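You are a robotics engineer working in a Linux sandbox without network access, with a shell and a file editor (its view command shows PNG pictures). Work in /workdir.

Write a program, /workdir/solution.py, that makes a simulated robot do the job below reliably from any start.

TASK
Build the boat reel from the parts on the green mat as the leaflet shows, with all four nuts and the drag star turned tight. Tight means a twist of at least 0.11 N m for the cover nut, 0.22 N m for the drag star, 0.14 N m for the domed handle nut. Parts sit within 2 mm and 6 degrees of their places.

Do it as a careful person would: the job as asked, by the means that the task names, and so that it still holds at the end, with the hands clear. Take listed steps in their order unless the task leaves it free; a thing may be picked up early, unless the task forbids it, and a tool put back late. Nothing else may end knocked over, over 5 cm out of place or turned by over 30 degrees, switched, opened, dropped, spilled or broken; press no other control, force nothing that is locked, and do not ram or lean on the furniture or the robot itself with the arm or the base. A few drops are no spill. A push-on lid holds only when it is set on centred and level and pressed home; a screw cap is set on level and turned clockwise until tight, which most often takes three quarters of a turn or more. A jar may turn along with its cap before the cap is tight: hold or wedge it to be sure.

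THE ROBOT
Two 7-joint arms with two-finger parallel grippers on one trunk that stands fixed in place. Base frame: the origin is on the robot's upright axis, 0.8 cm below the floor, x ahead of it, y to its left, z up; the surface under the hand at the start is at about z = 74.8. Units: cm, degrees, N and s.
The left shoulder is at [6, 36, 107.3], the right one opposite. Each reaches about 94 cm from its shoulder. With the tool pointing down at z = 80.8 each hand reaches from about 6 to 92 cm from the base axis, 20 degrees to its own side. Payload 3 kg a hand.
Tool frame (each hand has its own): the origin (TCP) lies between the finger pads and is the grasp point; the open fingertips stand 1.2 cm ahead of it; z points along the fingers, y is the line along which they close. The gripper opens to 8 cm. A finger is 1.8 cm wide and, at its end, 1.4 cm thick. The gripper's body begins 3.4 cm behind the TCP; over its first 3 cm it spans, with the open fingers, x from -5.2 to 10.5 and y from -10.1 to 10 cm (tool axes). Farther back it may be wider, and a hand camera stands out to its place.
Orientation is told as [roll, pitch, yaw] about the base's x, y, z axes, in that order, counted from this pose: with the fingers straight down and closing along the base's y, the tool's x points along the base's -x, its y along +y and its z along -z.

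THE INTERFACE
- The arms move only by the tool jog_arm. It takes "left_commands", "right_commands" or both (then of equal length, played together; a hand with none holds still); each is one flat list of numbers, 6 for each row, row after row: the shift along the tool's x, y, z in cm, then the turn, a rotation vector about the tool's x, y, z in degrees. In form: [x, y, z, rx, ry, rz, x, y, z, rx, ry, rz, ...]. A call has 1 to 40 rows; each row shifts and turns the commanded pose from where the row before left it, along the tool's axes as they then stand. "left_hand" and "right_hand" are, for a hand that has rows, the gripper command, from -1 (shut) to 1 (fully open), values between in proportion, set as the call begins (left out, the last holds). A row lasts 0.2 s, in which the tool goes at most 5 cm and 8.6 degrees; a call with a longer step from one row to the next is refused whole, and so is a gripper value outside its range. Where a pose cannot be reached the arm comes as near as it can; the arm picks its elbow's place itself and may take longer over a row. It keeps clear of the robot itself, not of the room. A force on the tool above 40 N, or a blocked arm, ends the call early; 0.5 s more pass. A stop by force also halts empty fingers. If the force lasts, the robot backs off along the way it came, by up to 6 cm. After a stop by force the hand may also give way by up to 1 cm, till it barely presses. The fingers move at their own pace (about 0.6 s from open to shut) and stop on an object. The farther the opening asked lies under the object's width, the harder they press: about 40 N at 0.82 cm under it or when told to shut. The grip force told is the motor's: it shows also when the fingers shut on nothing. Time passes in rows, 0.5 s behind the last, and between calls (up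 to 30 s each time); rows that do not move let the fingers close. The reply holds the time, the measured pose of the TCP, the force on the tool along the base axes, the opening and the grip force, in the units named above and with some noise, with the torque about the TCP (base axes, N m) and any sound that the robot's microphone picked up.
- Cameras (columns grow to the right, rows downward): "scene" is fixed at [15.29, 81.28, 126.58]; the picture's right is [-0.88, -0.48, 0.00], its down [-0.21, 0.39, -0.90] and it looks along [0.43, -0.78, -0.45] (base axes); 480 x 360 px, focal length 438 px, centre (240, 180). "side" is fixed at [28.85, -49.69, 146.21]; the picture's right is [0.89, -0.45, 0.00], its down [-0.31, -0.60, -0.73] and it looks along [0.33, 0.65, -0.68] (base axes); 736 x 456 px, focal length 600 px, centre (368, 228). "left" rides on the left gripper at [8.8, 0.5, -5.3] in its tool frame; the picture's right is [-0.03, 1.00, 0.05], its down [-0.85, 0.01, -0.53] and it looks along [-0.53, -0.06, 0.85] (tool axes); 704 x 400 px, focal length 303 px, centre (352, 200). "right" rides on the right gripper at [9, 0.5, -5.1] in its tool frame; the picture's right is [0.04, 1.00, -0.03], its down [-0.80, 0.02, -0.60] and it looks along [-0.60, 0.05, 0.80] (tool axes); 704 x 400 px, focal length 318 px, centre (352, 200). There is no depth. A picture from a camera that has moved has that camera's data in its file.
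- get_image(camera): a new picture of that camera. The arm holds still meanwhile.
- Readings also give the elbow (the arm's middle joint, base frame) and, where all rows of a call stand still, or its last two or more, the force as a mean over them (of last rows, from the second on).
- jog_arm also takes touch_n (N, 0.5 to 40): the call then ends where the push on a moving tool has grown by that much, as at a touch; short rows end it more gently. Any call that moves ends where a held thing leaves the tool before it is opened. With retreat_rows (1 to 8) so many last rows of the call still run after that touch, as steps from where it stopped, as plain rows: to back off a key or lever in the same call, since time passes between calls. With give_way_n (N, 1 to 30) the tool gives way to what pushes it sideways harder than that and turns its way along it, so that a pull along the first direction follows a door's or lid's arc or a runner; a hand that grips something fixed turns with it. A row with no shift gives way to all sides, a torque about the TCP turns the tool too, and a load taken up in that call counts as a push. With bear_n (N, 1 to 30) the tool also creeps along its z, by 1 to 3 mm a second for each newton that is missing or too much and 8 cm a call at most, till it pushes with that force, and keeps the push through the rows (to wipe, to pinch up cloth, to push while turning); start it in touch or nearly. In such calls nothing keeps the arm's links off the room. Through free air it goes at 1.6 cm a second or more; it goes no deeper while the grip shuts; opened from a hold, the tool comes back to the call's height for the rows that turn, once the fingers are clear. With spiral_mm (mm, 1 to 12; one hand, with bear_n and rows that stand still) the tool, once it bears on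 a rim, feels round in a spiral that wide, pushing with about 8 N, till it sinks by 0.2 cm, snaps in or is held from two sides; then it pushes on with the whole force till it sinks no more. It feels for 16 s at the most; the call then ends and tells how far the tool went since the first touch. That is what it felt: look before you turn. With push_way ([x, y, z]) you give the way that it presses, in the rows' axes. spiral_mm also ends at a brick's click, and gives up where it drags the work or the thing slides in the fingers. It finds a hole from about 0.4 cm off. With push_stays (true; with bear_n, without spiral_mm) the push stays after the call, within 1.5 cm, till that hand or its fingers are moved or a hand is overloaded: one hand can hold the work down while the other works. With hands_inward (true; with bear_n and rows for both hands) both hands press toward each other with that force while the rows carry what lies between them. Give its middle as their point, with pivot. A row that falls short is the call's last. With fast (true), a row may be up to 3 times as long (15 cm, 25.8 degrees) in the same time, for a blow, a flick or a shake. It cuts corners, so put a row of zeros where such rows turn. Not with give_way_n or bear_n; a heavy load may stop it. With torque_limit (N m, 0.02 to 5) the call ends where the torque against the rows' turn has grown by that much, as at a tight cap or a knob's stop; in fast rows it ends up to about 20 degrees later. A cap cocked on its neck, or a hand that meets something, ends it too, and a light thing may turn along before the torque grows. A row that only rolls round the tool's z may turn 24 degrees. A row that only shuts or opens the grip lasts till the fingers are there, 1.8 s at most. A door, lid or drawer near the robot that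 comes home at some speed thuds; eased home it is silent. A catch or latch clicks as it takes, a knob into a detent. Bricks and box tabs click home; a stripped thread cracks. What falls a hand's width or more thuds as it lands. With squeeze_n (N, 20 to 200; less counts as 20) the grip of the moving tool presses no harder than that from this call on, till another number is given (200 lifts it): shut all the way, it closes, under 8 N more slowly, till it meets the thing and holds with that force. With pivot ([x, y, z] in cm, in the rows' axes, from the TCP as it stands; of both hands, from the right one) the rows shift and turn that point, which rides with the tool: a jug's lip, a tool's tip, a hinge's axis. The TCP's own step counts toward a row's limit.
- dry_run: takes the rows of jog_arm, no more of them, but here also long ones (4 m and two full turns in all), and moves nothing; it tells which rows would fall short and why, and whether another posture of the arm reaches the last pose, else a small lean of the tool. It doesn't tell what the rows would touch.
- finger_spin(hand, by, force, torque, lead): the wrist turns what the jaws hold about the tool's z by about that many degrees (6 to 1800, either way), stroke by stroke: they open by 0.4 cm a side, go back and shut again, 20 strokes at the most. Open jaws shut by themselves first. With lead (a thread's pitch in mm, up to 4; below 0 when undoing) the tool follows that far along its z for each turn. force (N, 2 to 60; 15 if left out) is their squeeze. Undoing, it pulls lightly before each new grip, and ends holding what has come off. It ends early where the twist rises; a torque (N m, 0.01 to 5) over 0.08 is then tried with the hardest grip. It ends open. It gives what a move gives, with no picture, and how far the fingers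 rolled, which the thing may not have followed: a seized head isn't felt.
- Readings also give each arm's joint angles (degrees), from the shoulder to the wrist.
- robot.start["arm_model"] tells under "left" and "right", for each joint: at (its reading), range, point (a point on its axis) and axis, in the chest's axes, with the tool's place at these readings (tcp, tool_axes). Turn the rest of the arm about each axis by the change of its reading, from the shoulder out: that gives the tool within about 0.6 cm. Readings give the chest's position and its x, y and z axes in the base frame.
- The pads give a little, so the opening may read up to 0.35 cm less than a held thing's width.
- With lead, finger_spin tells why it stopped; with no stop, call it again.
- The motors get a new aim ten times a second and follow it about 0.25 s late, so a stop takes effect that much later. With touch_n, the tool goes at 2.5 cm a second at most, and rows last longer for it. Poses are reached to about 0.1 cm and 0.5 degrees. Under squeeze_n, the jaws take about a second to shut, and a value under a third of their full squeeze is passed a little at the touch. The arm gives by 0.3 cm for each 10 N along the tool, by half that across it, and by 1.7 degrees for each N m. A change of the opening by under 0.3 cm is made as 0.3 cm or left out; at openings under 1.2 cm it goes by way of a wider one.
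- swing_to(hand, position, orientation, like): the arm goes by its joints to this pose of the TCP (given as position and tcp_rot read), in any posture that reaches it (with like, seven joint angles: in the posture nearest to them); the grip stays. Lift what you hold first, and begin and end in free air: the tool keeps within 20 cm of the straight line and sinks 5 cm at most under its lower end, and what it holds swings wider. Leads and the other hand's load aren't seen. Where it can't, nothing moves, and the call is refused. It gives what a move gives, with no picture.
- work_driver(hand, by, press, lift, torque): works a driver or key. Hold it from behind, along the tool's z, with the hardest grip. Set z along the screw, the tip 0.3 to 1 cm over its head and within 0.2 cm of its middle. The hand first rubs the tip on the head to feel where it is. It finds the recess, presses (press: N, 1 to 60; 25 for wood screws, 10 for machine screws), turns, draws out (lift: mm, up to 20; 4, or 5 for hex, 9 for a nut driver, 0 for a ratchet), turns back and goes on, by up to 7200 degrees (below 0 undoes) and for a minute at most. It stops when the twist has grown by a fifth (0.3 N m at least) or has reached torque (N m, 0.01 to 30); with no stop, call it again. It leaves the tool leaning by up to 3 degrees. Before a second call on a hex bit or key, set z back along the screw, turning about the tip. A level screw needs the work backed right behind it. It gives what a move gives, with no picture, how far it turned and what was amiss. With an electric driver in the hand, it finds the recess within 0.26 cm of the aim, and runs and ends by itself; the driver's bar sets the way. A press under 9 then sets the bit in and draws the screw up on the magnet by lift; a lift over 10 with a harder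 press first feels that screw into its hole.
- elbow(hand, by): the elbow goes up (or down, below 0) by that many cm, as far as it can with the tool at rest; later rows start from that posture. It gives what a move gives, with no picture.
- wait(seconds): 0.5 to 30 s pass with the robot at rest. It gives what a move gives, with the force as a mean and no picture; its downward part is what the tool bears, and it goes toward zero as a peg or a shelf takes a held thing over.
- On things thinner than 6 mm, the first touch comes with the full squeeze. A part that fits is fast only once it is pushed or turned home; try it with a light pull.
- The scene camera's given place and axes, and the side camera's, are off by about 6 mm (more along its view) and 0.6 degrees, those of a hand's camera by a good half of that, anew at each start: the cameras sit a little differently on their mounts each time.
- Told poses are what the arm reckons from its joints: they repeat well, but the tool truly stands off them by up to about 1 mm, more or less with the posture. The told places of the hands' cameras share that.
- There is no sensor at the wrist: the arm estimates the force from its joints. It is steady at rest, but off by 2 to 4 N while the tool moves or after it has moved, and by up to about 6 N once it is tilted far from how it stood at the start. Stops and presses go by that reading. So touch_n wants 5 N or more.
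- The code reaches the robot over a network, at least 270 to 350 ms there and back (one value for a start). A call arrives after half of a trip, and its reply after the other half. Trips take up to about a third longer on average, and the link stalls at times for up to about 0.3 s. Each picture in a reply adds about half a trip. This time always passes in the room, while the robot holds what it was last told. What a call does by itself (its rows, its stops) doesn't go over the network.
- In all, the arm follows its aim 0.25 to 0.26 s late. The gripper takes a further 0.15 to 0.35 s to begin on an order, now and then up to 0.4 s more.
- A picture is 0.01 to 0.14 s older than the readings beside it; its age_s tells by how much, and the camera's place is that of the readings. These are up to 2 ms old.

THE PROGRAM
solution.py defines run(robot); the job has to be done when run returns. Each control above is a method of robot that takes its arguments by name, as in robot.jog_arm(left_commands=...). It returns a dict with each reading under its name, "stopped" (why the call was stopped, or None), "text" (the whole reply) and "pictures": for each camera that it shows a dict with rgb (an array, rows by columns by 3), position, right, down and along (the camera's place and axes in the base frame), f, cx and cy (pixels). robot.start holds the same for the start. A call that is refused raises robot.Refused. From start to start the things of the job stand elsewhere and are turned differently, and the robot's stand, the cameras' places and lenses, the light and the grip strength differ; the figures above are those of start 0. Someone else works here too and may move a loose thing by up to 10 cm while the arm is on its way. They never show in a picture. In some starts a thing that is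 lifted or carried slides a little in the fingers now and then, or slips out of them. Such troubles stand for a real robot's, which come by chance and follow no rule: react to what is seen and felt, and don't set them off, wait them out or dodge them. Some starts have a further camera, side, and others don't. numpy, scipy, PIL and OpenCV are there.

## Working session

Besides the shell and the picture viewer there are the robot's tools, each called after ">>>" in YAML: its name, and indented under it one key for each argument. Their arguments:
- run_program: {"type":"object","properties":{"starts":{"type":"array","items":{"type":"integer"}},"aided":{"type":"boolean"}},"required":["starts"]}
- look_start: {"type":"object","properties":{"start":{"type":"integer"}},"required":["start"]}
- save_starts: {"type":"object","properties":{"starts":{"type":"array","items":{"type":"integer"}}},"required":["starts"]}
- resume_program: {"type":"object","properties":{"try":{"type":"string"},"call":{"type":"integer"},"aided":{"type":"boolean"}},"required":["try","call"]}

Start 0 reads:
time_s: 0.0
left_position: [54.67, 33.09, 104.42]
left_tcp_rot: [0.0, 0.0, -0.1]
left_force: [0.0, 0.0, 0.0]
left_ft_torque: [0.0, 0.0, 0.0]
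left_gripper_width: 8.01
left_grip_force: 0.0
left_joint angles: [-0.6, -8.5, 3.9, 132.5, 0.7, 56.0, 2.8]
left_elbow: [9.5, 35.51, 139.79]
right_position: [65.62, -20.21, 110.26]
right_tcp_rot: [0.0, 0.1, 0.0]
right_force: [0.0, 0.0, 0.0]
right_ft_torque: [0.0, 0.0, 0.0]
right_gripper_width: 8.01
right_grip_force: 0.1
right_joint angles: [10.6, 10.9, 4.6, 99.8, -0.9, 69.5, 15.4]
right_elbow: [19.69, -32.78, 136.83]
chest position: [0.01, -0.0, 107.29]
chest axes: [[1.0, 0.0, 0.0], [0.0, 1.0, 0.0], [0.0, 0.0, 1.0]]
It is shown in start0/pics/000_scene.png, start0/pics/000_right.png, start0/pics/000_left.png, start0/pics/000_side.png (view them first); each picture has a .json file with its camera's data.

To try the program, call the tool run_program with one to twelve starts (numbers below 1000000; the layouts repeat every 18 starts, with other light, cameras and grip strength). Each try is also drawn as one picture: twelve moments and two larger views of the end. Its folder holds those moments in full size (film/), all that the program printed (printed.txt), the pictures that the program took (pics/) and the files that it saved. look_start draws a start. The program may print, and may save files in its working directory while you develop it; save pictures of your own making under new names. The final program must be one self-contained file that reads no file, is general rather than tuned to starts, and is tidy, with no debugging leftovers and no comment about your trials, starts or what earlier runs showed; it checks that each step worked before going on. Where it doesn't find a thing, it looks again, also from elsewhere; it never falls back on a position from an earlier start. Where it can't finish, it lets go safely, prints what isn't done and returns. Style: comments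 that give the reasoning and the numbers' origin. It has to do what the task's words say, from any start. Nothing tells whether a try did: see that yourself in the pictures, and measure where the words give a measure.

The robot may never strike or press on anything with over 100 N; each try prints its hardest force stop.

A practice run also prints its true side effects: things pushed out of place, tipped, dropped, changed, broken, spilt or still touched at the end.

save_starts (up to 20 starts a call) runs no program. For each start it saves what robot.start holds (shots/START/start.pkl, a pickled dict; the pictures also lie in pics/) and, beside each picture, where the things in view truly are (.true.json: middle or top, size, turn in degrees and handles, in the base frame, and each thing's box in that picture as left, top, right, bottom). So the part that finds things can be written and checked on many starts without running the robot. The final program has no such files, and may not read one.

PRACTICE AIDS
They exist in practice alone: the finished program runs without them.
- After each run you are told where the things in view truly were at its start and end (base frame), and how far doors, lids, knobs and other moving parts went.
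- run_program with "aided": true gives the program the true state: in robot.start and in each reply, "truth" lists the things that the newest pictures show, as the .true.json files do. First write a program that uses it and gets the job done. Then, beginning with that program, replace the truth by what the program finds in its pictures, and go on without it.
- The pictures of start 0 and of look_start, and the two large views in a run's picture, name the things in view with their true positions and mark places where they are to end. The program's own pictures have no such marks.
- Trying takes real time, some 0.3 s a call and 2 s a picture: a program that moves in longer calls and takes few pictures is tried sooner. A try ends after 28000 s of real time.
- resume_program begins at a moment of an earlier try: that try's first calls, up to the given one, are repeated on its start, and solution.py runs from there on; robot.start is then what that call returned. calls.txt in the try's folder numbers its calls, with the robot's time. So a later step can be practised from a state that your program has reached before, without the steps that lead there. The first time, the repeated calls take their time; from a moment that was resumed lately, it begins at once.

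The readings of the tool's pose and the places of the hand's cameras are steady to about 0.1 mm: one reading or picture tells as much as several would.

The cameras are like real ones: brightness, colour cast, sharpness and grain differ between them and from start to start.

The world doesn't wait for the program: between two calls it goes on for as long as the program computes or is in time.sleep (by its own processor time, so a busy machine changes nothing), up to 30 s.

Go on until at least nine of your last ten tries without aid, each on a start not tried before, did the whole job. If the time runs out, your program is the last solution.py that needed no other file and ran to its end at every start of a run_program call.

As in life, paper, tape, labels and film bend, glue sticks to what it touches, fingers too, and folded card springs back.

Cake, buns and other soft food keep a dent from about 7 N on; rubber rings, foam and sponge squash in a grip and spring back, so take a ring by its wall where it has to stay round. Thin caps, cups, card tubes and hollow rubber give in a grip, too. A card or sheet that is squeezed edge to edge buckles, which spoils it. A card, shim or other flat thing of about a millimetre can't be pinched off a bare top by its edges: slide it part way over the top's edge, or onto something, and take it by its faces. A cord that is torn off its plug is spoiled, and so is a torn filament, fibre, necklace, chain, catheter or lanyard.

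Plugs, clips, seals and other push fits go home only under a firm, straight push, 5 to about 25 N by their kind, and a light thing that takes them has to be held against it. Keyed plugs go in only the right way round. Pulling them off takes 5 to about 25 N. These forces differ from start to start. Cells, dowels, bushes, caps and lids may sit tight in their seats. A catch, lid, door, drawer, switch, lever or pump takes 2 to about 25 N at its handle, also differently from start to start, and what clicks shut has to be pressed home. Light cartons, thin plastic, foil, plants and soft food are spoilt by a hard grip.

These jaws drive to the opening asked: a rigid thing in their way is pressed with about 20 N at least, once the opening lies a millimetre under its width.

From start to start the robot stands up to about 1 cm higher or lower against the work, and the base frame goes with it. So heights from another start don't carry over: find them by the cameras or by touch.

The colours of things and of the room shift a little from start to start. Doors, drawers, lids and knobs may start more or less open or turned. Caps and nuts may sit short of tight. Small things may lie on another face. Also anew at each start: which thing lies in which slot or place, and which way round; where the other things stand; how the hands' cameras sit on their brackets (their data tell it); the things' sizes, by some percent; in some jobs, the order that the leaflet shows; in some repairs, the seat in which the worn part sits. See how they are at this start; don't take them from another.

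```bash
cd /workdir && ls -laR . | head -60 && cat start0/pics/*.json | head -150; nproc; free -g
```

```text
.:
total 16
drwxr-xr-x  4 agent agent 4096 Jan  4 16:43 .
drwxr-xr-x 22 root  root  4096 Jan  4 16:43 ..
drwxr-xr-x  2 agent agent 4096 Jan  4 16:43 pics
drwxr-xr-x  3 agent agent 4096 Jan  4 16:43 start0

./pics:
total 8
drwxr-xr-x 2 agent agent 4096 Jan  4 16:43 .
drwxr-xr-x 4 agent agent 4096 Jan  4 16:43 ..

./start0:
total 12
drwxr-xr-x 3 agent agent 4096 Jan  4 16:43 .
drwxr-xr-x 4 agent agent 4096 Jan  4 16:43 ..
drwxr-xr-x 2 agent agent 4096 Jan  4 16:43 pics

./start0/pics:
total 1556
drwxr-xr-x 2 agent agent   4096 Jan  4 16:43 .
drwxr-xr-x 3 agent agent   4096 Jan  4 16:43 ..
-rw-r--r-- 1 agent agent    194 Jan  1  1970 000_left.json
-rw-r--r-- 1 agent agent 413672 Jan  1  1970 000_left.png
-rw-r--r-- 1 agent agent    196 Jan  1  1970 000_right.json
-rw-r--r-- 1 agent agent 431962 Jan  1  1970 000_right.png
-rw-r--r-- 1 agent agent    194 Jan  1  1970 000_scene.json
-rw-r--r-- 1 agent agent 252283 Jan  1  1970 000_scene.png
-rw-r--r-- 1 agent agent    197 Jan  1  1970 000_side.json
-rw-r--r-- 1 agent agent 465361 Jan  1  1970 000_side.png
{"position": [45.9, 33.7, 109.69], "right": [0.0253, 0.9983, -0.0541], "down": [0.8503, 0.007, 0.5263], "along": [0.5257, -0.0593, -0.8486], "f": 303.0, "cx": 352.0, "cy": 200.0, "age_s": 0.123}{"position": [56.63, -19.64, 115.33], "right": [-0.046, 0.9983, 0.0347], "down": [0.8022, 0.0163, 0.5968], "along": [0.5952, 0.0553, -0.8016], "f": 317.7, "cx": 352.0, "cy": 200.0, "age_s": 0.135}{"position": [15.29, 81.28, 126.58], "right": [-0.8765, -0.4814, 0.0], "down": [-0.2148, 0.391, -0.895], "along": [0.4309, -0.7844, -0.4461], "f": 437.6, "cx": 240.0, "cy": 180.0, "age_s": 0.11}{"position": [28.85, -49.69, 146.21], "right":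 [0.8906, -0.4549, 0.0], "down": [-0.3089, -0.6048, -0.7341], "along": [0.3339, 0.6537, -0.6791], "f": 600.4, "cx": 368.0, "cy": 228.0, "age_s": 0.109}2
               total        used        free      shared  buff/cache   available
Mem:               3           0           3           0           0           3
Swap:              0           0           0
```

View /workdir/start0/pics/000_scene.png

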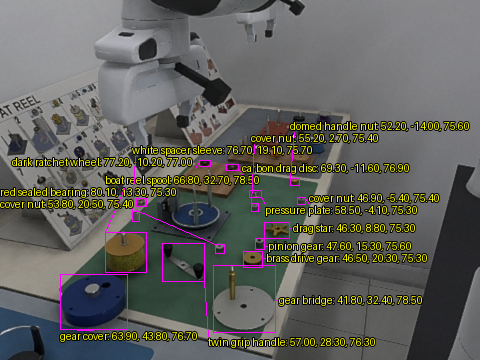

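View /workdir/start0/pics/000_right.png

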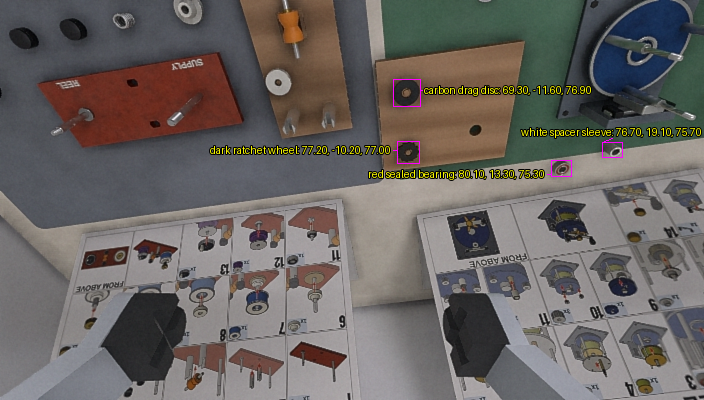

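View /workdir/start0/pics/000_left.png

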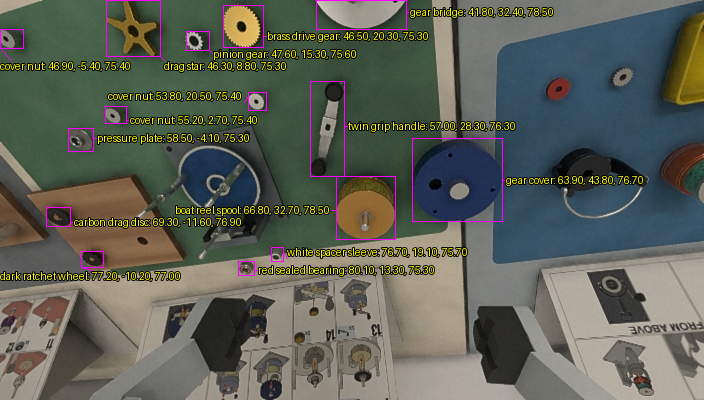

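View /workdir/start0/pics/000_side.png

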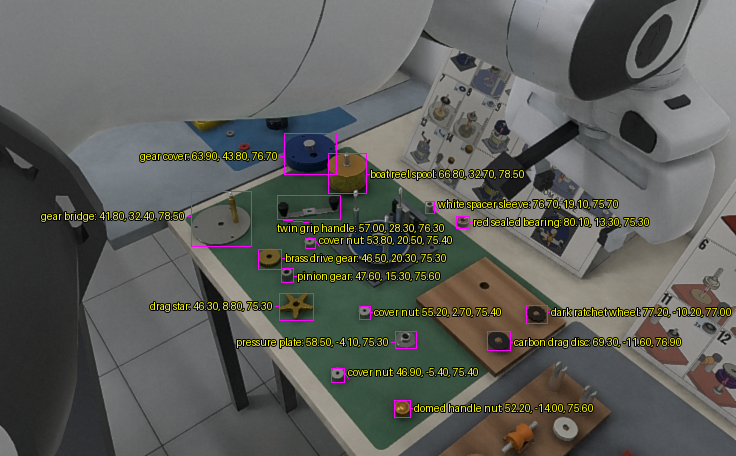

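>>> save_starts:
  starts: [0,1,2,3,4,5,6,7,8,9,10,11,12,13,14,15,16,17]

```text
shots/0: start.pkl, pics/000_scene.true.json, pics/000_right.true.json, pics/000_left.true.json, pics/000_side.true.json
shots/1: start.pkl, pics/000_scene.true.json, pics/000_right.true.json, pics/000_left.true.json, pics/000_side.true.json
shots/2: start.pkl, pics/000_scene.true.json, pics/000_right.true.json, pics/000_left.true.json, pics/000_side.true.json
shots/3: start.pkl, pics/000_scene.true.json, pics/000_right.true.json, pics/000_left.true.json, pics/000_side.true.json
shots/4: start.pkl, pics/000_scene.true.json, pics/000_right.true.json, pics/000_left.true.json, pics/000_side.true.json
shots/5: start.pkl, pics/000_scene.true.json, pics/000_right.true.json, pics/000_left.true.json, pics/000_side.true.json
shots/6: start.pkl, pics/000_scene.true.json, pics/000_right.true.json, pics/000_left.true.json, pics/000_side.true.json
shots/7: start.pkl, pics/000_scene.true.json, pics/000_right.true.json, pics/000_left.true.json, pics/000_side.true.json
shots/8: start.pkl, pics/000_scene.true.json, pics/000_right.true.json, pics/000_left.true.json, pics/000_side.true.json
shots/9: start.pkl, pics/000_scene.true.json, pics/000_right.true.json, pics/000_left.true.json, pics/000_side.true.json
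shots/10: start.pkl, pics/000_scene.true.json, pics/000_right.true.json, pics/000_left.true.json, pics/000_side.true.json
shots/11: start.pkl, pics/000_scene.true.json, pics/000_right.true.json, pics/000_left.true.json, pics/000_side.true.json
shots/12: start.pkl, pics/000_scene.true.json, pics/000_right.true.json, pics/000_left.true.json, pics/000_side.true.json
shots/13: start.pkl, pics/000_scene.true.json, pics/000_right.true.json, pics/000_left.true.json, pics/000_side.true.json
shots/14: start.pkl, pics/000_scene.true.json, pics/000_right.true.json, pics/000_left.true.json, pics/000_side.true.json
shots/15: start.pkl, pics/000_scene.true.json, pics/000_right.true.json, pics/000_left.true.json, pics/000_side.true.json
shots/16: start.pkl, pics/000_scene.true.json, pics/000_right.true.json, pics/000_left.true.json, pics/000_side.true.json
shots/17: start.pkl, pics/000_scene.true.json, pics/000_right.true.json, pics/000_left.true.json, pics/000_side.true.json
```

```bash
cd /workdir && ls shots/0 shots/0/pics; cat shots/0/pics/000_side.true.json; echo; python3 -c "
import pickle
d=pickle.load(open('shots/0/start.pkl','rb'))
for k,v in d.items():
    if k=='pictures':
        for c,p in v.items(): print(c,{a:(b.shape if a=='rgb' else b) for a,b in p.items()})
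    else: print(k,':',v)
"; python3 -V; pip list 2>/dev/null
```

```text
shots/0:
pics
start.pkl

shots/0/pics:
000_left.json
000_left.png
000_left.true.json
000_right.json
000_right.png
000_right.true.json
000_scene.json
000_scene.png
000_scene.true.json
000_side.json
000_side.png
000_side.true.json
{"time_s": 0.0, "things": [{"name": "red sealed bearing", "centre": [80.1, 13.3, 75.3], "size": [2.2, 2.2, 1.0], "yaw": 154.0, "tilt": 0, "foot_top_z": [74.8, 75.8], "box": [456, 216, 469, 228]}, {"name": "boat reel spool", "centre": [66.8, 32.7, 78.5], "size": [7.0, 7.0, 7.3], "yaw": -80.0, "tilt": 0, "foot_top_z": [74.8, 82.1], "box": [328, 153, 366, 193]}, {"name": "gear bridge", "centre": [41.8, 32.4, 78.5], "size": [10.2, 10.2, 7.4], "yaw": 74.0, "tilt": 0, "foot_top_z": [74.8, 82.2], "box": [191, 191, 251, 246]}, {"name": "pinion gear", "centre": [47.6, 15.3, 75.6], "size": [1.6, 1.6, 1.5], "yaw": 95.0, "tilt": 0, "foot_top_z": [74.8, 76.3], "box": [281, 268, 293, 282]}, {"name": "dark ratchet wheel", "centre": [77.2, -10.2, 77.0], "size": [2.7, 2.7, 0.4], "yaw": -80.0, "tilt": 0, "foot_top_z": [76.8, 77.2], "box": [526, 305, 547, 323]}, {"name": "brass drive gear", "centre": [46.5, 20.3, 75.3], "size": [3.5, 3.5, 1.0], "yaw": 69.0, "tilt": 0, "foot_top_z": [74.8, 75.8], "box": [258, 249, 281, 269]}, {"name": "carbon drag disc", "centre": [69.3, -11.6, 76.9], "size": [3.2, 3.2, 0.2], "yaw": -80.0, "tilt": 0, "foot_top_z": [76.8, 77.0], "box": [487, 331, 510, 350]}, {"name": "pressure plate", "centre": [58.5, -4.1, 75.3], "size": [3.0, 3.0, 0.9], "yaw": -13.0, "tilt": 0, "foot_top_z": [74.9, 75.7], "box": [395, 331, 416, 348]}, {"name": "gear cover", "centre": [63.9, 43.8, 76.7], "size": [10.3, 10.3, 3.8], "yaw": -6.0, "tilt": 0, "foot_top_z": [74.9, 78.6], "box": [284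, 133, 336, 174]}, {"name": "white spacer sleeve", "centre": [76.7, 19.1, 75.7], "size": [1.5, 1.5, 1.7], "yaw": -49.0, "tilt": 0, "foot_top_z": [74.9, 76.5], "box": [425, 201, 434, 213]}, {"name": "twin grip handle", "centre": [57.0, 28.3, 76.3], "size": [11.1, 1.9, 3.0], "yaw": 164.0, "tilt": 0, "foot_top_z": [74.9, 77.8], "box": [277, 195, 340, 219]}, {"name": "cover nut", "centre": [46.9, -5.4, 75.4], "size": [1.7, 1.7, 1.2], "yaw": -128.0, "tilt": 0, "foot_top_z": [74.8, 76.0], "box": [331, 368, 344, 382]}, {"name": "cover nut", "centre": [55.2, 2.7, 75.4], "size": [1.7, 1.7, 1.2], "yaw": 72.0, "tilt": 0, "foot_top_z": [74.8, 76.0], "box": [359, 306, 370, 319]}, {"name": "cover nut", "centre": [53.8, 20.5, 75.4], "size": [1.7, 1.7, 1.2], "yaw": 71.0, "tilt": 0, "foot_top_z": [74.8, 76.0], "box": [305, 238, 315, 248]}, {"name": "drag star", "centre": [46.3, 8.8, 75.3], "size": [5.0, 5.2, 1.0], "yaw": 173.0, "tilt": 0, "foot_top_z": [74.8, 75.8], "box": [279, 293, 313, 320]}, {"name": "domed handle nut", "centre": [52.2, -14.0, 75.6], "size": [2.0, 2.0, 1.5], "yaw": -11.0, "tilt": 0, "foot_top_z": [74.8, 76.3], "box": [394, 400, 410, 417]}]}
stopped : None
text : time_s: 0.0
left_position: [54.67, 33.09, 104.42]
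left_tcp_rot: [0.0, 0.0, -0.1]
left_force: [0.0, 0.0, 0.0]
left_ft_torque: [0.0, 0.0, 0.0]
left_gripper_width: 8.01
left_grip_force: 0.0
left_joint angles: [-0.6, -8.5, 3.9, 132.5, 0.7, 56.0, 2.8]
left_elbow: [9.5, 35.51, 139.79]
right_position: [65.62, -20.21, 110.26]
right_tcp_rot: [0.0, 0.1, 0.0]
right_force: [0.0, 0.0, 0.0]
right_ft_torque: [0.0, 0.0, 0.0]
right_gripper_width: 8.01
right_grip_force: 0.1
right_joint angles: [10.6, 10.9, 4.6, 99.8, -0.9, 69.5, 15.4]
right_elbow: [19.69, -32.78, 136.83]
chest position: [0.01, -0.0, 107.29]
chest axes: [[1.0, 0.0, 0.0], [0.0, 1.0, 0.0], [0.0, 0.0, 1.0]]
time_s : 0.0
left_position : [54.67, 33.09, 104.42]
left_tcp_rot : [0.0, 0.0, -0.1]
left_force : [0.0, 0.0, 0.0]
left_ft_torque : [0.0, 0.0, 0.0]
left_gripper_width : 8.01
left_grip_force : 0.0
left_joint angles : [-0.6, -8.5, 3.9, 132.5, 0.7, 56.0, 2.8]
left_elbow : [9.5, 35.51, 139.79]
right_position : [65.62, -20.21, 110.26]
right_tcp_rot : [0.0, 0.1, 0.0]
right_force : [0.0, 0.0, 0.0]
right_ft_torque : [0.0, 0.0, 0.0]
right_gripper_width : 8.01
right_grip_force : 0.1
right_joint angles : [10.6, 10.9, 4.6, 99.8, -0.9, 69.5, 15.4]
right_elbow : [19.69, -32.78, 136.83]
chest position : [0.01, -0.0, 107.29]
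chest axes : [[1.0, 0.0, 0.0], [0.0, 1.0, 0.0], [0.0, 0.0, 1.0]]
scene {'position': array([ 15.29,  81.28, 126.58]), 'right': array([-0.8765, -0.4814,  0.    ]), 'down': array([-0.2148,  0.391 , -0.895 ]), 'along': array([ 0.4309, -0.7844, -0.4461]), 'f': 437.6, 'cx': 240.0, 'cy': 180.0, 'age_s': 0.11, 'rgb': (360, 480, 3)}
right {'position': array([ 56.63, -19.64, 115.33]), 'right': array([-0.046 ,  0.9983,  0.0347]), 'down': array([0.8022, 0.0163, 0.5968]), 'along': array([ 0.5952,  0.0553, -0.8016]), 'f': 317.7, 'cx': 352.0, 'cy': 200.0, 'age_s': 0.135, 'rgb': (400, 704, 3)}
left {'position': array([ 45.9 ,  33.7 , 109.69]), 'right': array([ 0.0253,  0.9983, -0.0541]), 'down': array([0.8503, 0.007 , 0.5263]), 'along': array([ 0.5257, -0.0593, -0.8486]), 'f': 303.0, 'cx': 352.0, 'cy': 200.0, 'age_s': 0.123, 'rgb': (400, 704, 3)}
side {'position': array([ 28.85, -49.69, 146.21]), 'right': array([ 0.8906, -0.4549,  0.    ]), 'down': array([-0.3089, -0.6048, -0.7341]), 'along': array([ 0.3339,  0.6537, -0.6791]), 'f': 600.4, 'cx': 368.0, 'cy': 228.0, 'age_s': 0.109, 'rgb': (456, 736, 3)}
arm_model : {'left': {'at': [-0.61, -8.46, 3.94, 132.46, 0.71, 55.97, 2.84], 'range': [[-164.0, 164.0], [-99.0, 99.0], [-164.0, 164.0], [6.0, 174.0], [-164.0, 164.0], [-33.0, 179.0], [-209.0, 119.0]], 'point': [[6.0, 36.0, 0.0], [6.0, 36.0, 0.0], [1.35, 35.95, 31.26], [9.5, 35.47, 32.47], [45.89, 33.53, 17.82], [45.89, 33.53, 17.82], [54.68, 33.08, 7.12]], 'axis': [[0.0, 0.0, -1.0], [-0.0106, 0.9999, 0.0], [0.1471, 0.0016, -0.9891], [0.0574, 0.9983, 0.0101], [-0.8278, 0.0419, 0.5595], [0.0505, 0.9987, -0.0002], [-0.0003, 0.0002, 1.0]], 'slides': [False, False, False, False, False, False, False], 'tcp': [54.68, 33.08, -2.88], 'tool_axes': [[-1.0, 0.001, -0.0003], [0.001, 1.0, -0.0002], [0.0003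, -0.0002, -1.0]]}, 'right': {'at': [10.62, 10.89, 4.58, 99.77, -0.89, 69.45, 15.42], 'range': [[-164.0, 164.0], [-99.0, 99.0], [-164.0, 164.0], [6.0, 174.0], [-164.0, 164.0], [-33.0, 179.0], [-209.0, 119.0]], 'point': [[6.0, -36.0, 0.0], [6.0, -36.0, 0.0], [11.87, -34.9, 31.03], [19.68, -32.77, 29.48], [57.16, -22.55, 23.68], [57.16, -22.55, 23.68], [65.63, -20.21, 12.97]], 'axis': [[0.0, 0.0, 1.0], [-0.1842, 0.9829, 0.0], [0.1856, 0.0348, 0.982], [-0.2607, 0.9653, 0.0151], [0.9022, 0.2492, -0.3521], [-0.266, 0.964, 0.0005], [-0.0013, 0.0002, -1.0]], 'slides': [False, False, False, False, False, False, False], 'tcp': [65.62, -20.21, 2.97], 'tool_axes': [[-1.0, -0.0002, 0.0013], [-0.0002, 1.0, 0.0002], [-0.0013, 0.0002, -1.0]]}}
Python 3.13.15
```

```bash
cd /workdir && python3 -c "
import numpy,scipy,cv2,PIL; print(numpy.__version__,scipy.__version__,cv2.__version__,PIL.__version__)
import pkgutil; print([m.name for m in pkgutil.iter_modules() if 'site' in str(m.module_finder)])
"; which gcc g++ cc clang; lscpu | head -30
mkdir -p v; python3 -c "
from PIL import Image
for cam in ['side','scene','left','right']:
  for k in range(2):
    ims=[Image.open(f'shots/{i}/pics/000_{cam}.png') for i in range(k*9,k*9+9)]
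    print([i.size for i in ims])
    w=max(i.size[0] for i in ims);h=max(i.size[1] for i in ims)
    M=Image.new('RGB',(w*3,h*3))
    for j,i in enumerate(ims): M.paste(i,((j%3)*w,(j//3)*h))
    M.save(f'v/m_{cam}{k}.png')
"
```

```text
2.3.5 1.16.1 4.12.0 12.3.0
['OpenGL', 'PIL', 'absl', 'etils', 'fsspec', 'glfw', 'importlib_resources', 'mujoco', 'numpy', 'scipy', 'typing_extensions', 'zipp']
[(736, 456), (736, 456), (736, 456), (736, 456), (736, 456), (736, 456), (736, 456), (736, 456), (736, 456)]
[(736, 456), (736, 456), (736, 456), (736, 456), (736, 456), (736, 456), (736, 456), (736, 456), (736, 456)]
[(480, 360), (480, 360), (480, 360), (480, 360), (480, 360), (480, 360), (480, 360), (480, 360), (480, 360)]
[(480, 360), (480, 360), (480, 360), (480, 360), (480, 360), (480, 360), (480, 360), (480, 360), (480, 360)]
[(704, 400), (704, 400), (704, 400), (704, 400), (704, 400), (704, 400), (704, 400), (704, 400), (704, 400)]
[(704, 400), (704, 400), (704, 400), (704, 400), (704, 400), (704, 400), (704, 400), (704, 400), (704, 400)]
[(704, 400), (704, 400), (704, 400), (704, 400), (704, 400), (704, 400), (704, 400), (704, 400), (704, 400)]
[(704, 400), (704, 400), (704, 400), (704, 400), (704, 400), (704, 400), (704, 400), (704, 400), (704, 400)]which: no gcc in (/usr/local/sbin:/usr/local/bin:/usr/sbin:/usr/bin:/sbin:/bin)
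which: no g++ in (/usr/local/sbin:/usr/local/bin:/usr/sbin:/usr/bin:/sbin:/bin)
which: no cc in (/usr/local/sbin:/usr/local/bin:/usr/sbin:/usr/bin:/sbin:/bin)
which: no clang in (/usr/local/sbin:/usr/local/bin:/usr/sbin:/usr/bin:/sbin:/bin)
bash: lscpu: command not found
```

View /workdir/v/m_side0.png

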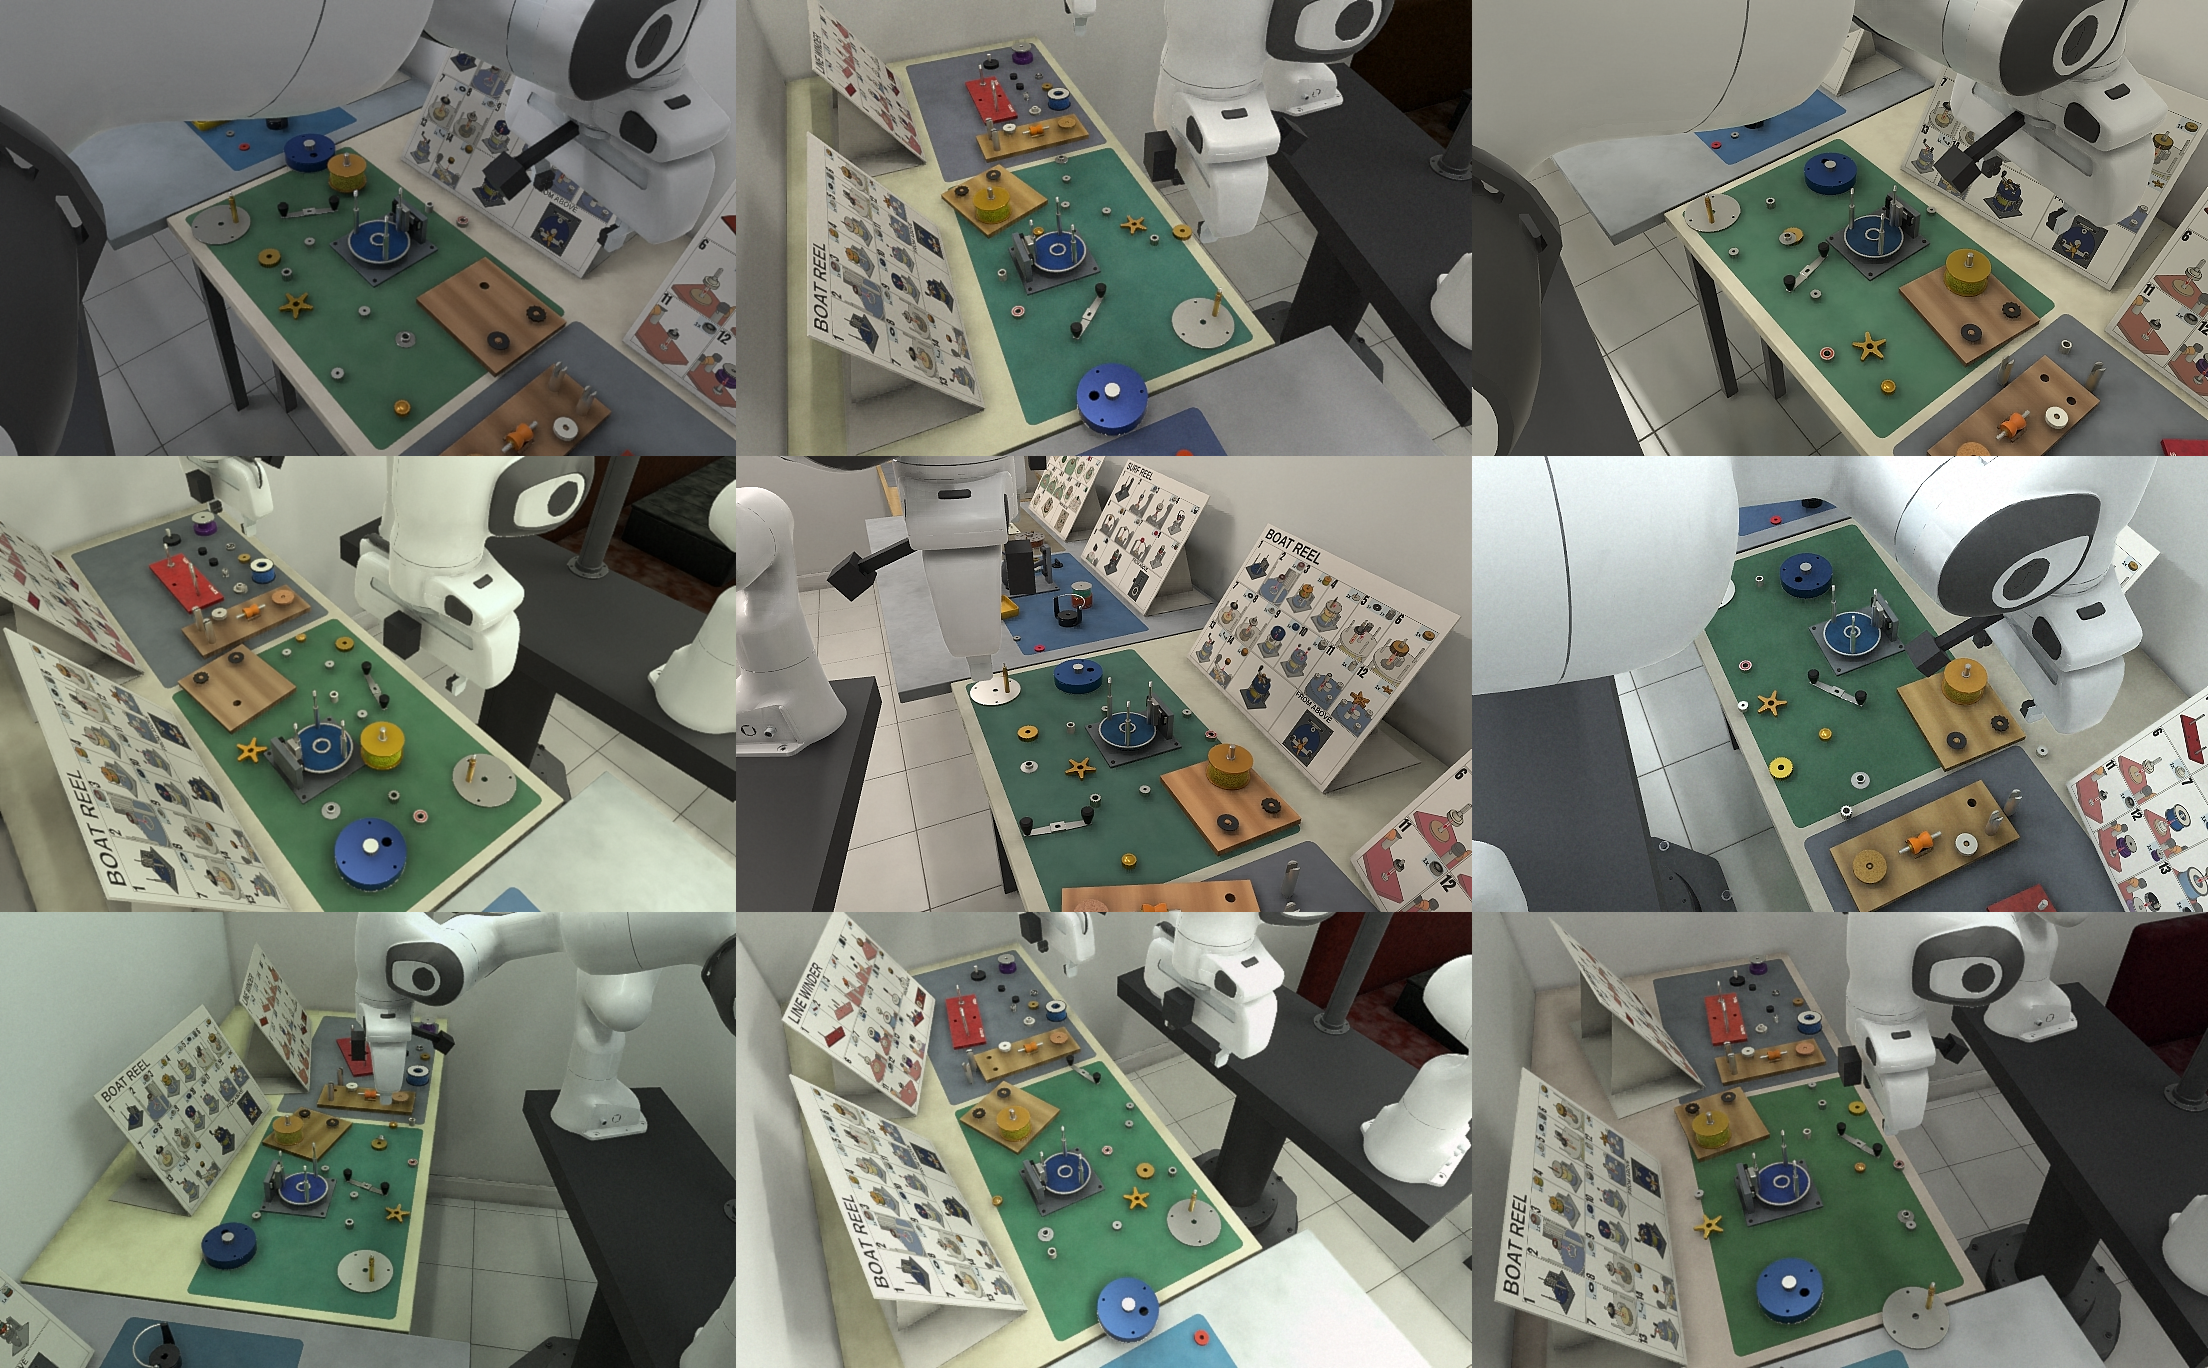

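View /workdir/v/m_scene0.png

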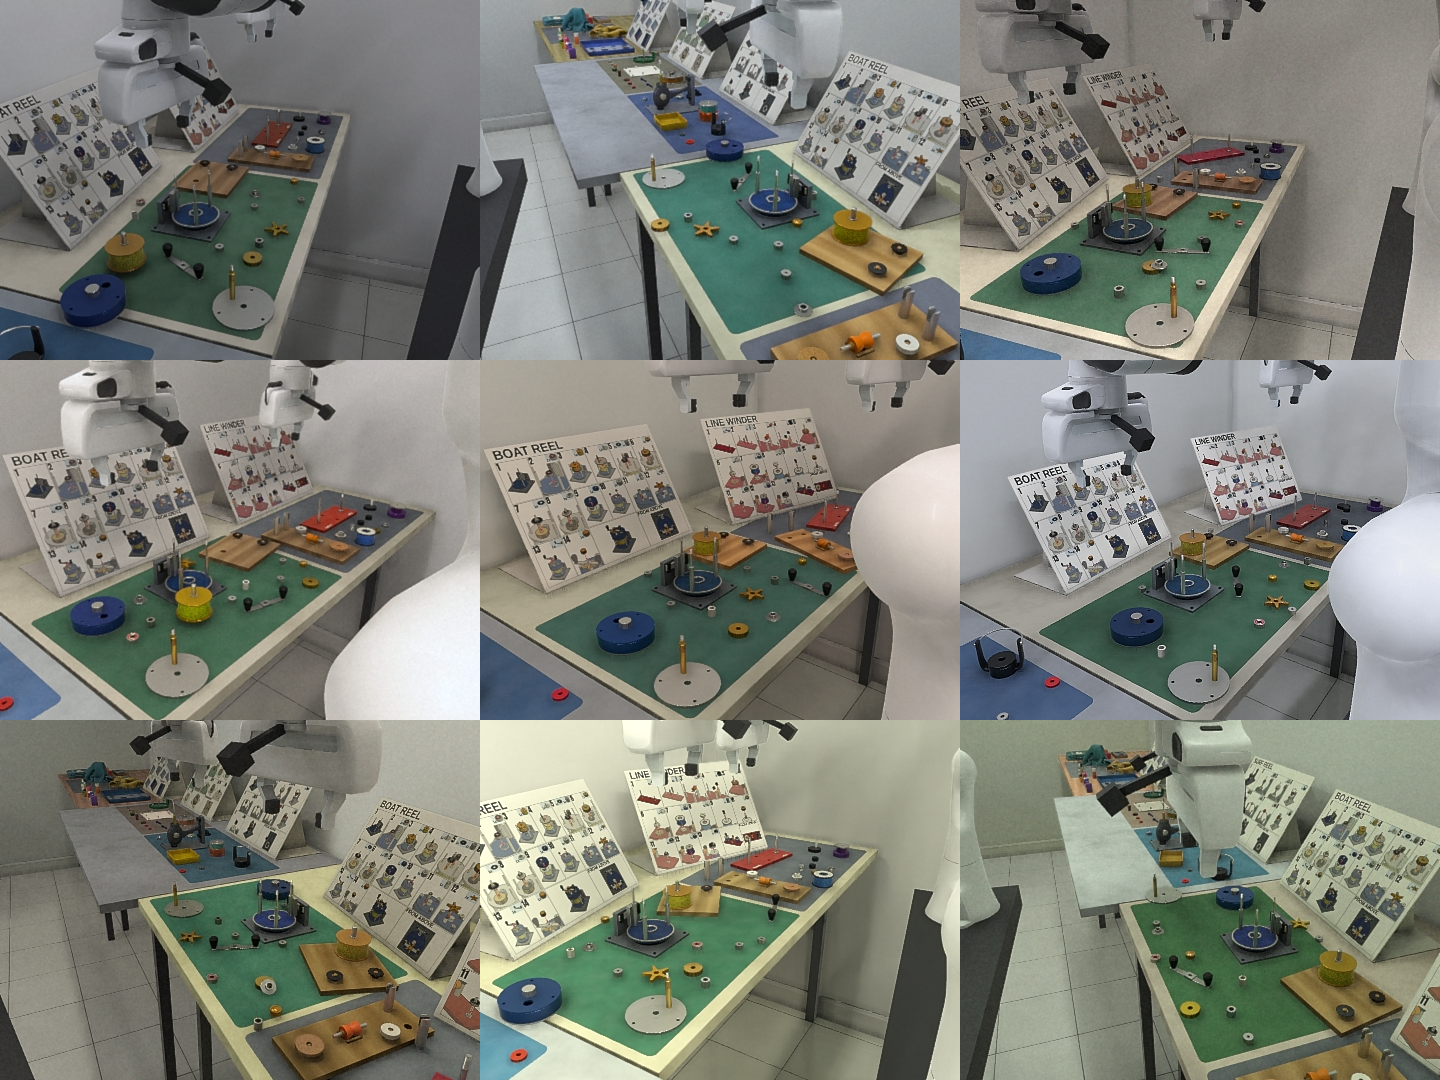

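```bash
cd /workdir && cat > tab.py <<'E'
import json,glob,sys,pickle
for s in map(int,sys.argv[1:]):
    T={}
    for f in glob.glob(f'shots/{s}/pics/*.true.json'):
        for t in json.load(open(f))['things']:
            T[(t['name'],tuple(t['centre']))]=t
    d=pickle.load(open(f'shots/{s}/start.pkl','rb'))
    print('start',s,d['left_position'],d['right_position'],len(T), {c:p['f'] for c,p in d['pictures'].items()})
    for k in sorted(T):
        t=T[k]
        ex={a:b for a,b in t.items() if a not in('name','centre','size','yaw','tilt','foot_top_z','box')}
        if t['tilt']!=0 or s<2 or ex or t['name'] in ('gear cover','boat reel spool'): print('  ',t['name'],t['centre'],t['size'],t['yaw'],t['tilt'],t['foot_top_z'],ex or '')
E
python3 tab.py $(seq 0 17)
```

```text
start 0 [54.67, 33.09, 104.42] [65.62, -20.21, 110.26] 16 {'scene': 437.6, 'right': 317.7, 'left': 303.0, 'side': 600.4}
   boat reel spool [66.8, 32.7, 78.5] [7.0, 7.0, 7.3] -80.0 0 [74.8, 82.1] 
   brass drive gear [46.5, 20.3, 75.3] [3.5, 3.5, 1.0] 69.0 0 [74.8, 75.8] 
   carbon drag disc [69.3, -11.6, 76.9] [3.2, 3.2, 0.2] -80.0 0 [76.8, 77.0] 
   cover nut [46.9, -5.4, 75.4] [1.7, 1.7, 1.2] -128.0 0 [74.8, 76.0] 
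   cover nut [53.8, 20.5, 75.4] [1.7, 1.7, 1.2] 71.0 0 [74.8, 76.0] 
   cover nut [55.2, 2.7, 75.4] [1.7, 1.7, 1.2] 72.0 0 [74.8, 76.0] 
   dark ratchet wheel [77.2, -10.2, 77.0] [2.7, 2.7, 0.4] -80.0 0 [76.8, 77.2] 
   domed handle nut [52.2, -14.0, 75.6] [2.0, 2.0, 1.5] -11.0 0 [74.8, 76.3] 
   drag star [46.3, 8.8, 75.3] [5.0, 5.2, 1.0] 173.0 0 [74.8, 75.8] 
   gear bridge [41.8, 32.4, 78.5] [10.2, 10.2, 7.4] 74.0 0 [74.8, 82.2] 
   gear cover [63.9, 43.8, 76.7] [10.3, 10.3, 3.8] -6.0 0 [74.9, 78.6] 
   pinion gear [47.6, 15.3, 75.6] [1.6, 1.6, 1.5] 95.0 0 [74.8, 76.3] 
   pressure plate [58.5, -4.1, 75.3] [3.0, 3.0, 0.9] -13.0 0 [74.9, 75.7] 
   red sealed bearing [80.1, 13.3, 75.3] [2.2, 2.2, 1.0] 154.0 0 [74.8, 75.8] 
   twin grip handle [57.0, 28.3, 76.3] [11.1, 1.9, 3.0] 164.0 0 [74.9, 77.8] 
   white spacer sleeve [76.7, 19.1, 75.7] [1.5, 1.5, 1.7] -49.0 0 [74.9, 76.5] 
start 1 [57.93, 34.44, 108.31] [61.53, -15.76, 108.31] 16 {'scene': 470.8, 'right': 290.9, 'left': 306.6, 'side': 548.6}
   boat reel spool [80.5, -5.8, 78.5] [6.7, 6.7, 7.0] -59.0 0 [75.0, 82.0] 
   brass drive gear [46.7, 7.0, 75.3] [3.4, 3.4, 1.0] -118.0 0 [74.8, 75.8] 
   carbon drag disc [79.6, -16.6, 76.8] [3.1, 3.1, 0.2] -59.0 0 [76.7, 76.9] 
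   cover nut [59.2, -1.5, 75.4] [1.6, 1.6, 1.1] 28.0 0 [74.8, 76.0] 
   cover nut [65.1, -13.2, 75.4] [1.6, 1.6, 1.1] 112.0 0 [74.8, 76.0] 
   cover nut [66.7, -5.0, 75.4] [1.6, 1.6, 1.1] 174.0 0 [74.8, 76.0] 
   dark ratchet wheel [86.2, -12.6, 76.9] [2.6, 2.6, 0.4] -59.0 0 [76.7, 77.1] 
   domed handle nut [72.8, 1.3, 75.5] [1.9, 1.9, 1.4] -76.0 0 [74.8, 76.2] 
   drag star [55.0, 3.0, 75.3] [4.8, 5.0, 1.0] -78.0 0 [74.8, 75.8] 
   gear bridge [50.1, 27.3, 78.4] [9.8, 9.8, 7.1] -68.0 0 [74.8, 81.9] 
   gear cover [67.3, 37.6, 76.6] [9.8, 9.8, 3.6] 83.0 0 [74.8, 78.5] 
   pinion gear [52.4, 8.1, 75.5] [1.5, 1.5, 1.4] -88.0 0 [74.8, 76.3] 
   pressure plate [64.9, -21.1, 75.3] [2.9, 2.9, 0.9] 151.0 0 [74.8, 75.7] 
   red sealed bearing [78.5, 18.9, 75.3] [2.1, 2.1, 1.0] 116.0 0 [74.8, 75.8] 
   twin grip handle [67.4, 21.8, 76.3] [10.6, 1.8, 2.9] 52.0 0 [74.8, 77.7] 
   white spacer sleeve [80.3, 10.6, 75.6] [1.4, 1.4, 1.6] -106.0 0 [74.8, 76.5] 
start 2 [63.59, 23.9, 106.27] [57.25, -25.66, 113.02] 16 {'scene': 459.1, 'right': 296.7, 'left': 317.4, 'side': 626.4}
   boat reel spool [70.8, -9.1, 77.5] [6.9, 6.9, 7.2] -90.0 0 [73.9, 81.1] 
   gear cover [66.2, 25.4, 75.6] [10.1, 10.1, 3.7] 173.0 0 [73.7, 77.4] 
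start 3 [58.38, 14.91, 103.99] [55.06, -29.72, 102.58] 16 {'scene': 430.0, 'right': 315.3, 'left': 318.4, 'side': 556.0}
   boat reel spool [54.8, 5.2, 76.6] [6.9, 6.9, 7.1] 123.0 0 [73.1, 80.2] 
   gear cover [68.6, 17.0, 74.9] [10.0, 10.0, 3.7] -106.0 0 [73.1, 76.8] 
start 4 [45.69, 29.12, 112.07] [40.62, -5.87, 109.59] 16 {'scene': 470.3, 'right': 335.7, 'left': 276.2, 'side': 548.1}
   boat reel spool [74.3, 7.8, 76.8] [6.6, 6.6, 6.9] -77.0 0 [73.3, 80.2] 
   gear cover [56.1, 40.5, 74.9] [9.7, 9.7, 3.6] 93.0 0 [73.1, 76.7] 
start 5 [59.89, 28.19, 104.72] [57.4, -26.86, 112.35] 16 {'scene': 460.0, 'right': 300.2, 'left': 295.5, 'side': 626.4}
   boat reel spool [70.2, -6.1, 78.5] [6.8, 6.8, 7.0] -88.0 0 [75.0, 82.0] 
   gear cover [55.2, 27.7, 76.6] [9.9, 9.9, 3.6] -52.0 0 [74.8, 78.4] 
start 6 [57.45, 1.86, 108.57] [49.33, -38.8, 110.29] 16 {'scene': 435.5, 'right': 294.5, 'left': 265.5, 'side': 626.4}
   boat reel spool [76.9, -29.0, 78.1] [6.9, 6.9, 7.1] -120.0 0 [74.6, 81.7] 
   gear cover [86.0, 5.4, 76.2] [10.0, 10.0, 3.7] 22.0 0 [74.4, 78.1] 
   pressure plate [55.6, -27.9, 75.6] [2.9, 2.9, 0.9] -66.0 39 [74.0, 77.2] 
start 7 [50.32, 15.89, 110.76] [53.01, -17.23, 107.78] 16 {'scene': 478.2, 'right': 307.9, 'left': 302.3, 'side': 494.4}
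   boat reel spool [67.7, -14.0, 76.8] [6.8, 6.8, 7.0] -68.0 0 [73.3, 80.3] 
   gear cover [70.8, 30.7, 75.0] [9.9, 9.9, 3.6] -141.0 0 [73.1, 76.8] 
start 8 [58.06, 19.16, 104.87] [50.09, -26.14, 109.24] 16 {'scene': 444.2, 'right': 325.2, 'left': 306.7, 'side': 575.7}
   boat reel spool [81.7, -11.6, 77.3] [6.9, 6.9, 7.1] -76.0 0 [73.7, 80.8] 
   gear cover [73.0, 25.6, 75.4] [10.1, 10.1, 3.7] -129.0 0 [73.5, 77.2] 
start 9 [56.68, 3.96, 108.26] [47.76, -34.83, 108.52] 16 {'scene': 474.0, 'right': 281.0, 'left': 296.7, 'side': 540.4}
   boat reel spool [67.7, -29.2, 76.7] [6.6, 6.6, 6.8] -95.0 0 [73.3, 80.1] 
   gear cover [73.8, 5.5, 74.9] [9.6, 9.6, 3.6] -104.0 0 [73.1, 76.7] 
   pressure plate [56.9, -6.7, 74.0] [2.8, 2.8, 0.8] 153.0 22 [72.9, 75.1] 
start 10 [49.04, 28.68, 112.19] [58.32, -17.41, 103.39] 16 {'scene': 494.5, 'right': 292.7, 'left': 297.7, 'side': 626.4}
   boat reel spool [68.1, -8.9, 77.1] [7.0, 7.0, 7.2] -91.0 0 [73.5, 80.7] 
   gear cover [65.5, 37.1, 75.2] [10.2, 10.2, 3.7] 55.0 0 [73.3, 77.0] 
start 11 [38.81, 35.08, 113.83] [57.35, -4.13, 111.67] 16 {'scene': 429.7, 'right': 336.1, 'left': 309.3, 'side': 593.0}
   boat reel spool [76.0, 14.0, 78.3] [6.6, 6.6, 6.8] -72.0 0 [74.9, 81.7] 
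   gear cover [66.7, 54.9, 76.4] [9.6, 9.6, 3.5] -111.0 0 [74.7, 78.2] 
start 12 [57.51, 32.79, 112.91] [54.71, -15.66, 105.23] 16 {'scene': 488.5, 'right': 308.6, 'left': 273.4, 'side': 626.4}
   boat reel spool [79.1, 15.1, 77.4] [6.6, 6.6, 6.8] -150.0 0 [74.0, 80.8] 
   gear cover [63.9, 38.5, 75.8] [9.6, 9.6, 3.5] 168.0 0 [74.0, 77.5] 
start 13 [53.58, 24.08, 110.86] [62.24, -30.31, 109.75] 16 {'scene': 462.1, 'right': 290.2, 'left': 319.1, 'side': 517.8}
   boat reel spool [84.3, 0.2, 78.8] [6.9, 6.9, 7.2] -73.0 0 [75.2, 82.4] 
   gear cover [71.0, 34.4, 76.8] [10.1, 10.1, 3.7] -39.0 0 [75.0, 78.7] 
start 14 [58.37, 28.85, 108.92] [47.9, -19.3, 105.54] 16 {'scene': 492.2, 'right': 265.3, 'left': 266.4, 'side': 589.6}
   boat reel spool [67.6, -4.6, 78.2] [6.8, 6.8, 7.0] -60.0 0 [74.7, 81.8] 
   gear cover [62.2, 25.3, 76.4] [9.9, 9.9, 3.7] 89.0 0 [74.5, 78.2] 
start 15 [57.74, 25.76, 106.98] [43.79, -27.5, 104.28] 16 {'scene': 494.5, 'right': 309.0, 'left': 282.7, 'side': 596.0}
   boat reel spool [85.6, -17.5, 78.4] [6.7, 6.7, 6.9] -81.0 0 [74.9, 81.8] 
   gear cover [76.0, 26.1, 76.5] [9.7, 9.7, 3.6] -4.0 0 [74.7, 78.3] 
start 16 [57.89, 20.92, 111.52] [50.8, -22.68, 107.5] 16 {'scene': 493.0, 'right': 323.9, 'left': 278.4, 'side': 568.2}
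   boat reel spool [61.1, -15.6, 78.5] [6.6, 6.6, 6.9] -98.0 0 [75.0, 81.9] 
   gear cover [76.0, 25.9, 76.6] [9.7, 9.7, 3.6] -21.0 0 [74.9, 78.4] 
start 17 [51.34, 14.01, 105.47] [40.8, -34.37, 102.64] 16 {'scene': 491.6, 'right': 333.9, 'left': 313.6, 'side': 566.2}
   boat reel spool [51.7, -4.0, 77.0] [6.8, 6.8, 7.1] 41.0 0 [73.5, 80.6] 
   gear cover [69.4, 18.6, 75.4] [10.0, 10.0, 3.7] 57.0 0 [73.5, 77.2] 
```

```bash
cd /workdir && python3 -c "
from PIL import Image
im=Image.open('shots/4/pics/000_side.png').crop((440,60,736,350)).resize((1184,1160),Image.LANCZOS); im.save('v/a.png')
"; cat shots/4/pics/000_side.json; python3 - <<'E'
import pickle,numpy as np
d=pickle.load(open('/workdir/shots/4/start.pkl','rb'))
def hit(p,u,v,z):
    r=p['along']+p['right']*(u-p['cx'])/p['f']+p['down']*(v-p['cy'])/p['f']
    return p['position']+r*(z-p['position'][2])/r[2]
p=d['pictures']['side']
print(hit(p,450,205,73.1),hit(p,585,337,73.1), hit(p,392,275,74.5))
print(d['text'])
E
```

```text
{"position": [43.04, -50.13, 133.21], "right": [0.9812, -0.1932, 0.0], "down": [-0.1066, -0.5411, -0.8342], "along": [0.1612, 0.8185, -0.5515], "f": 548.1, "cx": 368.0, "cy": 228.0, "age_s": 0.035}[79.40530513 44.4063224  73.1       ] [87.32007638  3.02594758 73.1       ] [61.41754624 21.82977024 74.5       ]
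time_s: 0.0
left_position: [45.69, 29.12, 112.07]
left_tcp_rot: [-0.1, -0.1, -0.1]
left_force: [0.0, 0.0, 0.0]
left_ft_torque: [0.0, 0.0, 0.0]
left_gripper_width: 7.99
left_grip_force: 0.0
left_joint angles: [4.1, -27.7, 5.0, 139.0, 2.6, 68.5, 7.5]
left_elbow: [-1.4, 35.79, 139.1]
right_position: [40.62, -5.87, 109.59]
right_tcp_rot: [0.0, 0.2, -0.2]
right_force: [0.0, 0.0, 0.0]
right_ft_torque: [0.0, 0.0, 0.0]
right_gripper_width: 7.99
right_grip_force: 0.0
right_joint angles: [32.1, -16.4, 8.3, 132.5, 2.7, 63.9, 39.0]
right_elbow: [4.4, -35.6, 139.92]
chest position: [-0.01, 0.01, 107.29]
chest axes: [[1.0, 0.0, 0.0], [0.0, 1.0, 0.0], [0.0, 0.0, 1.0]]
```

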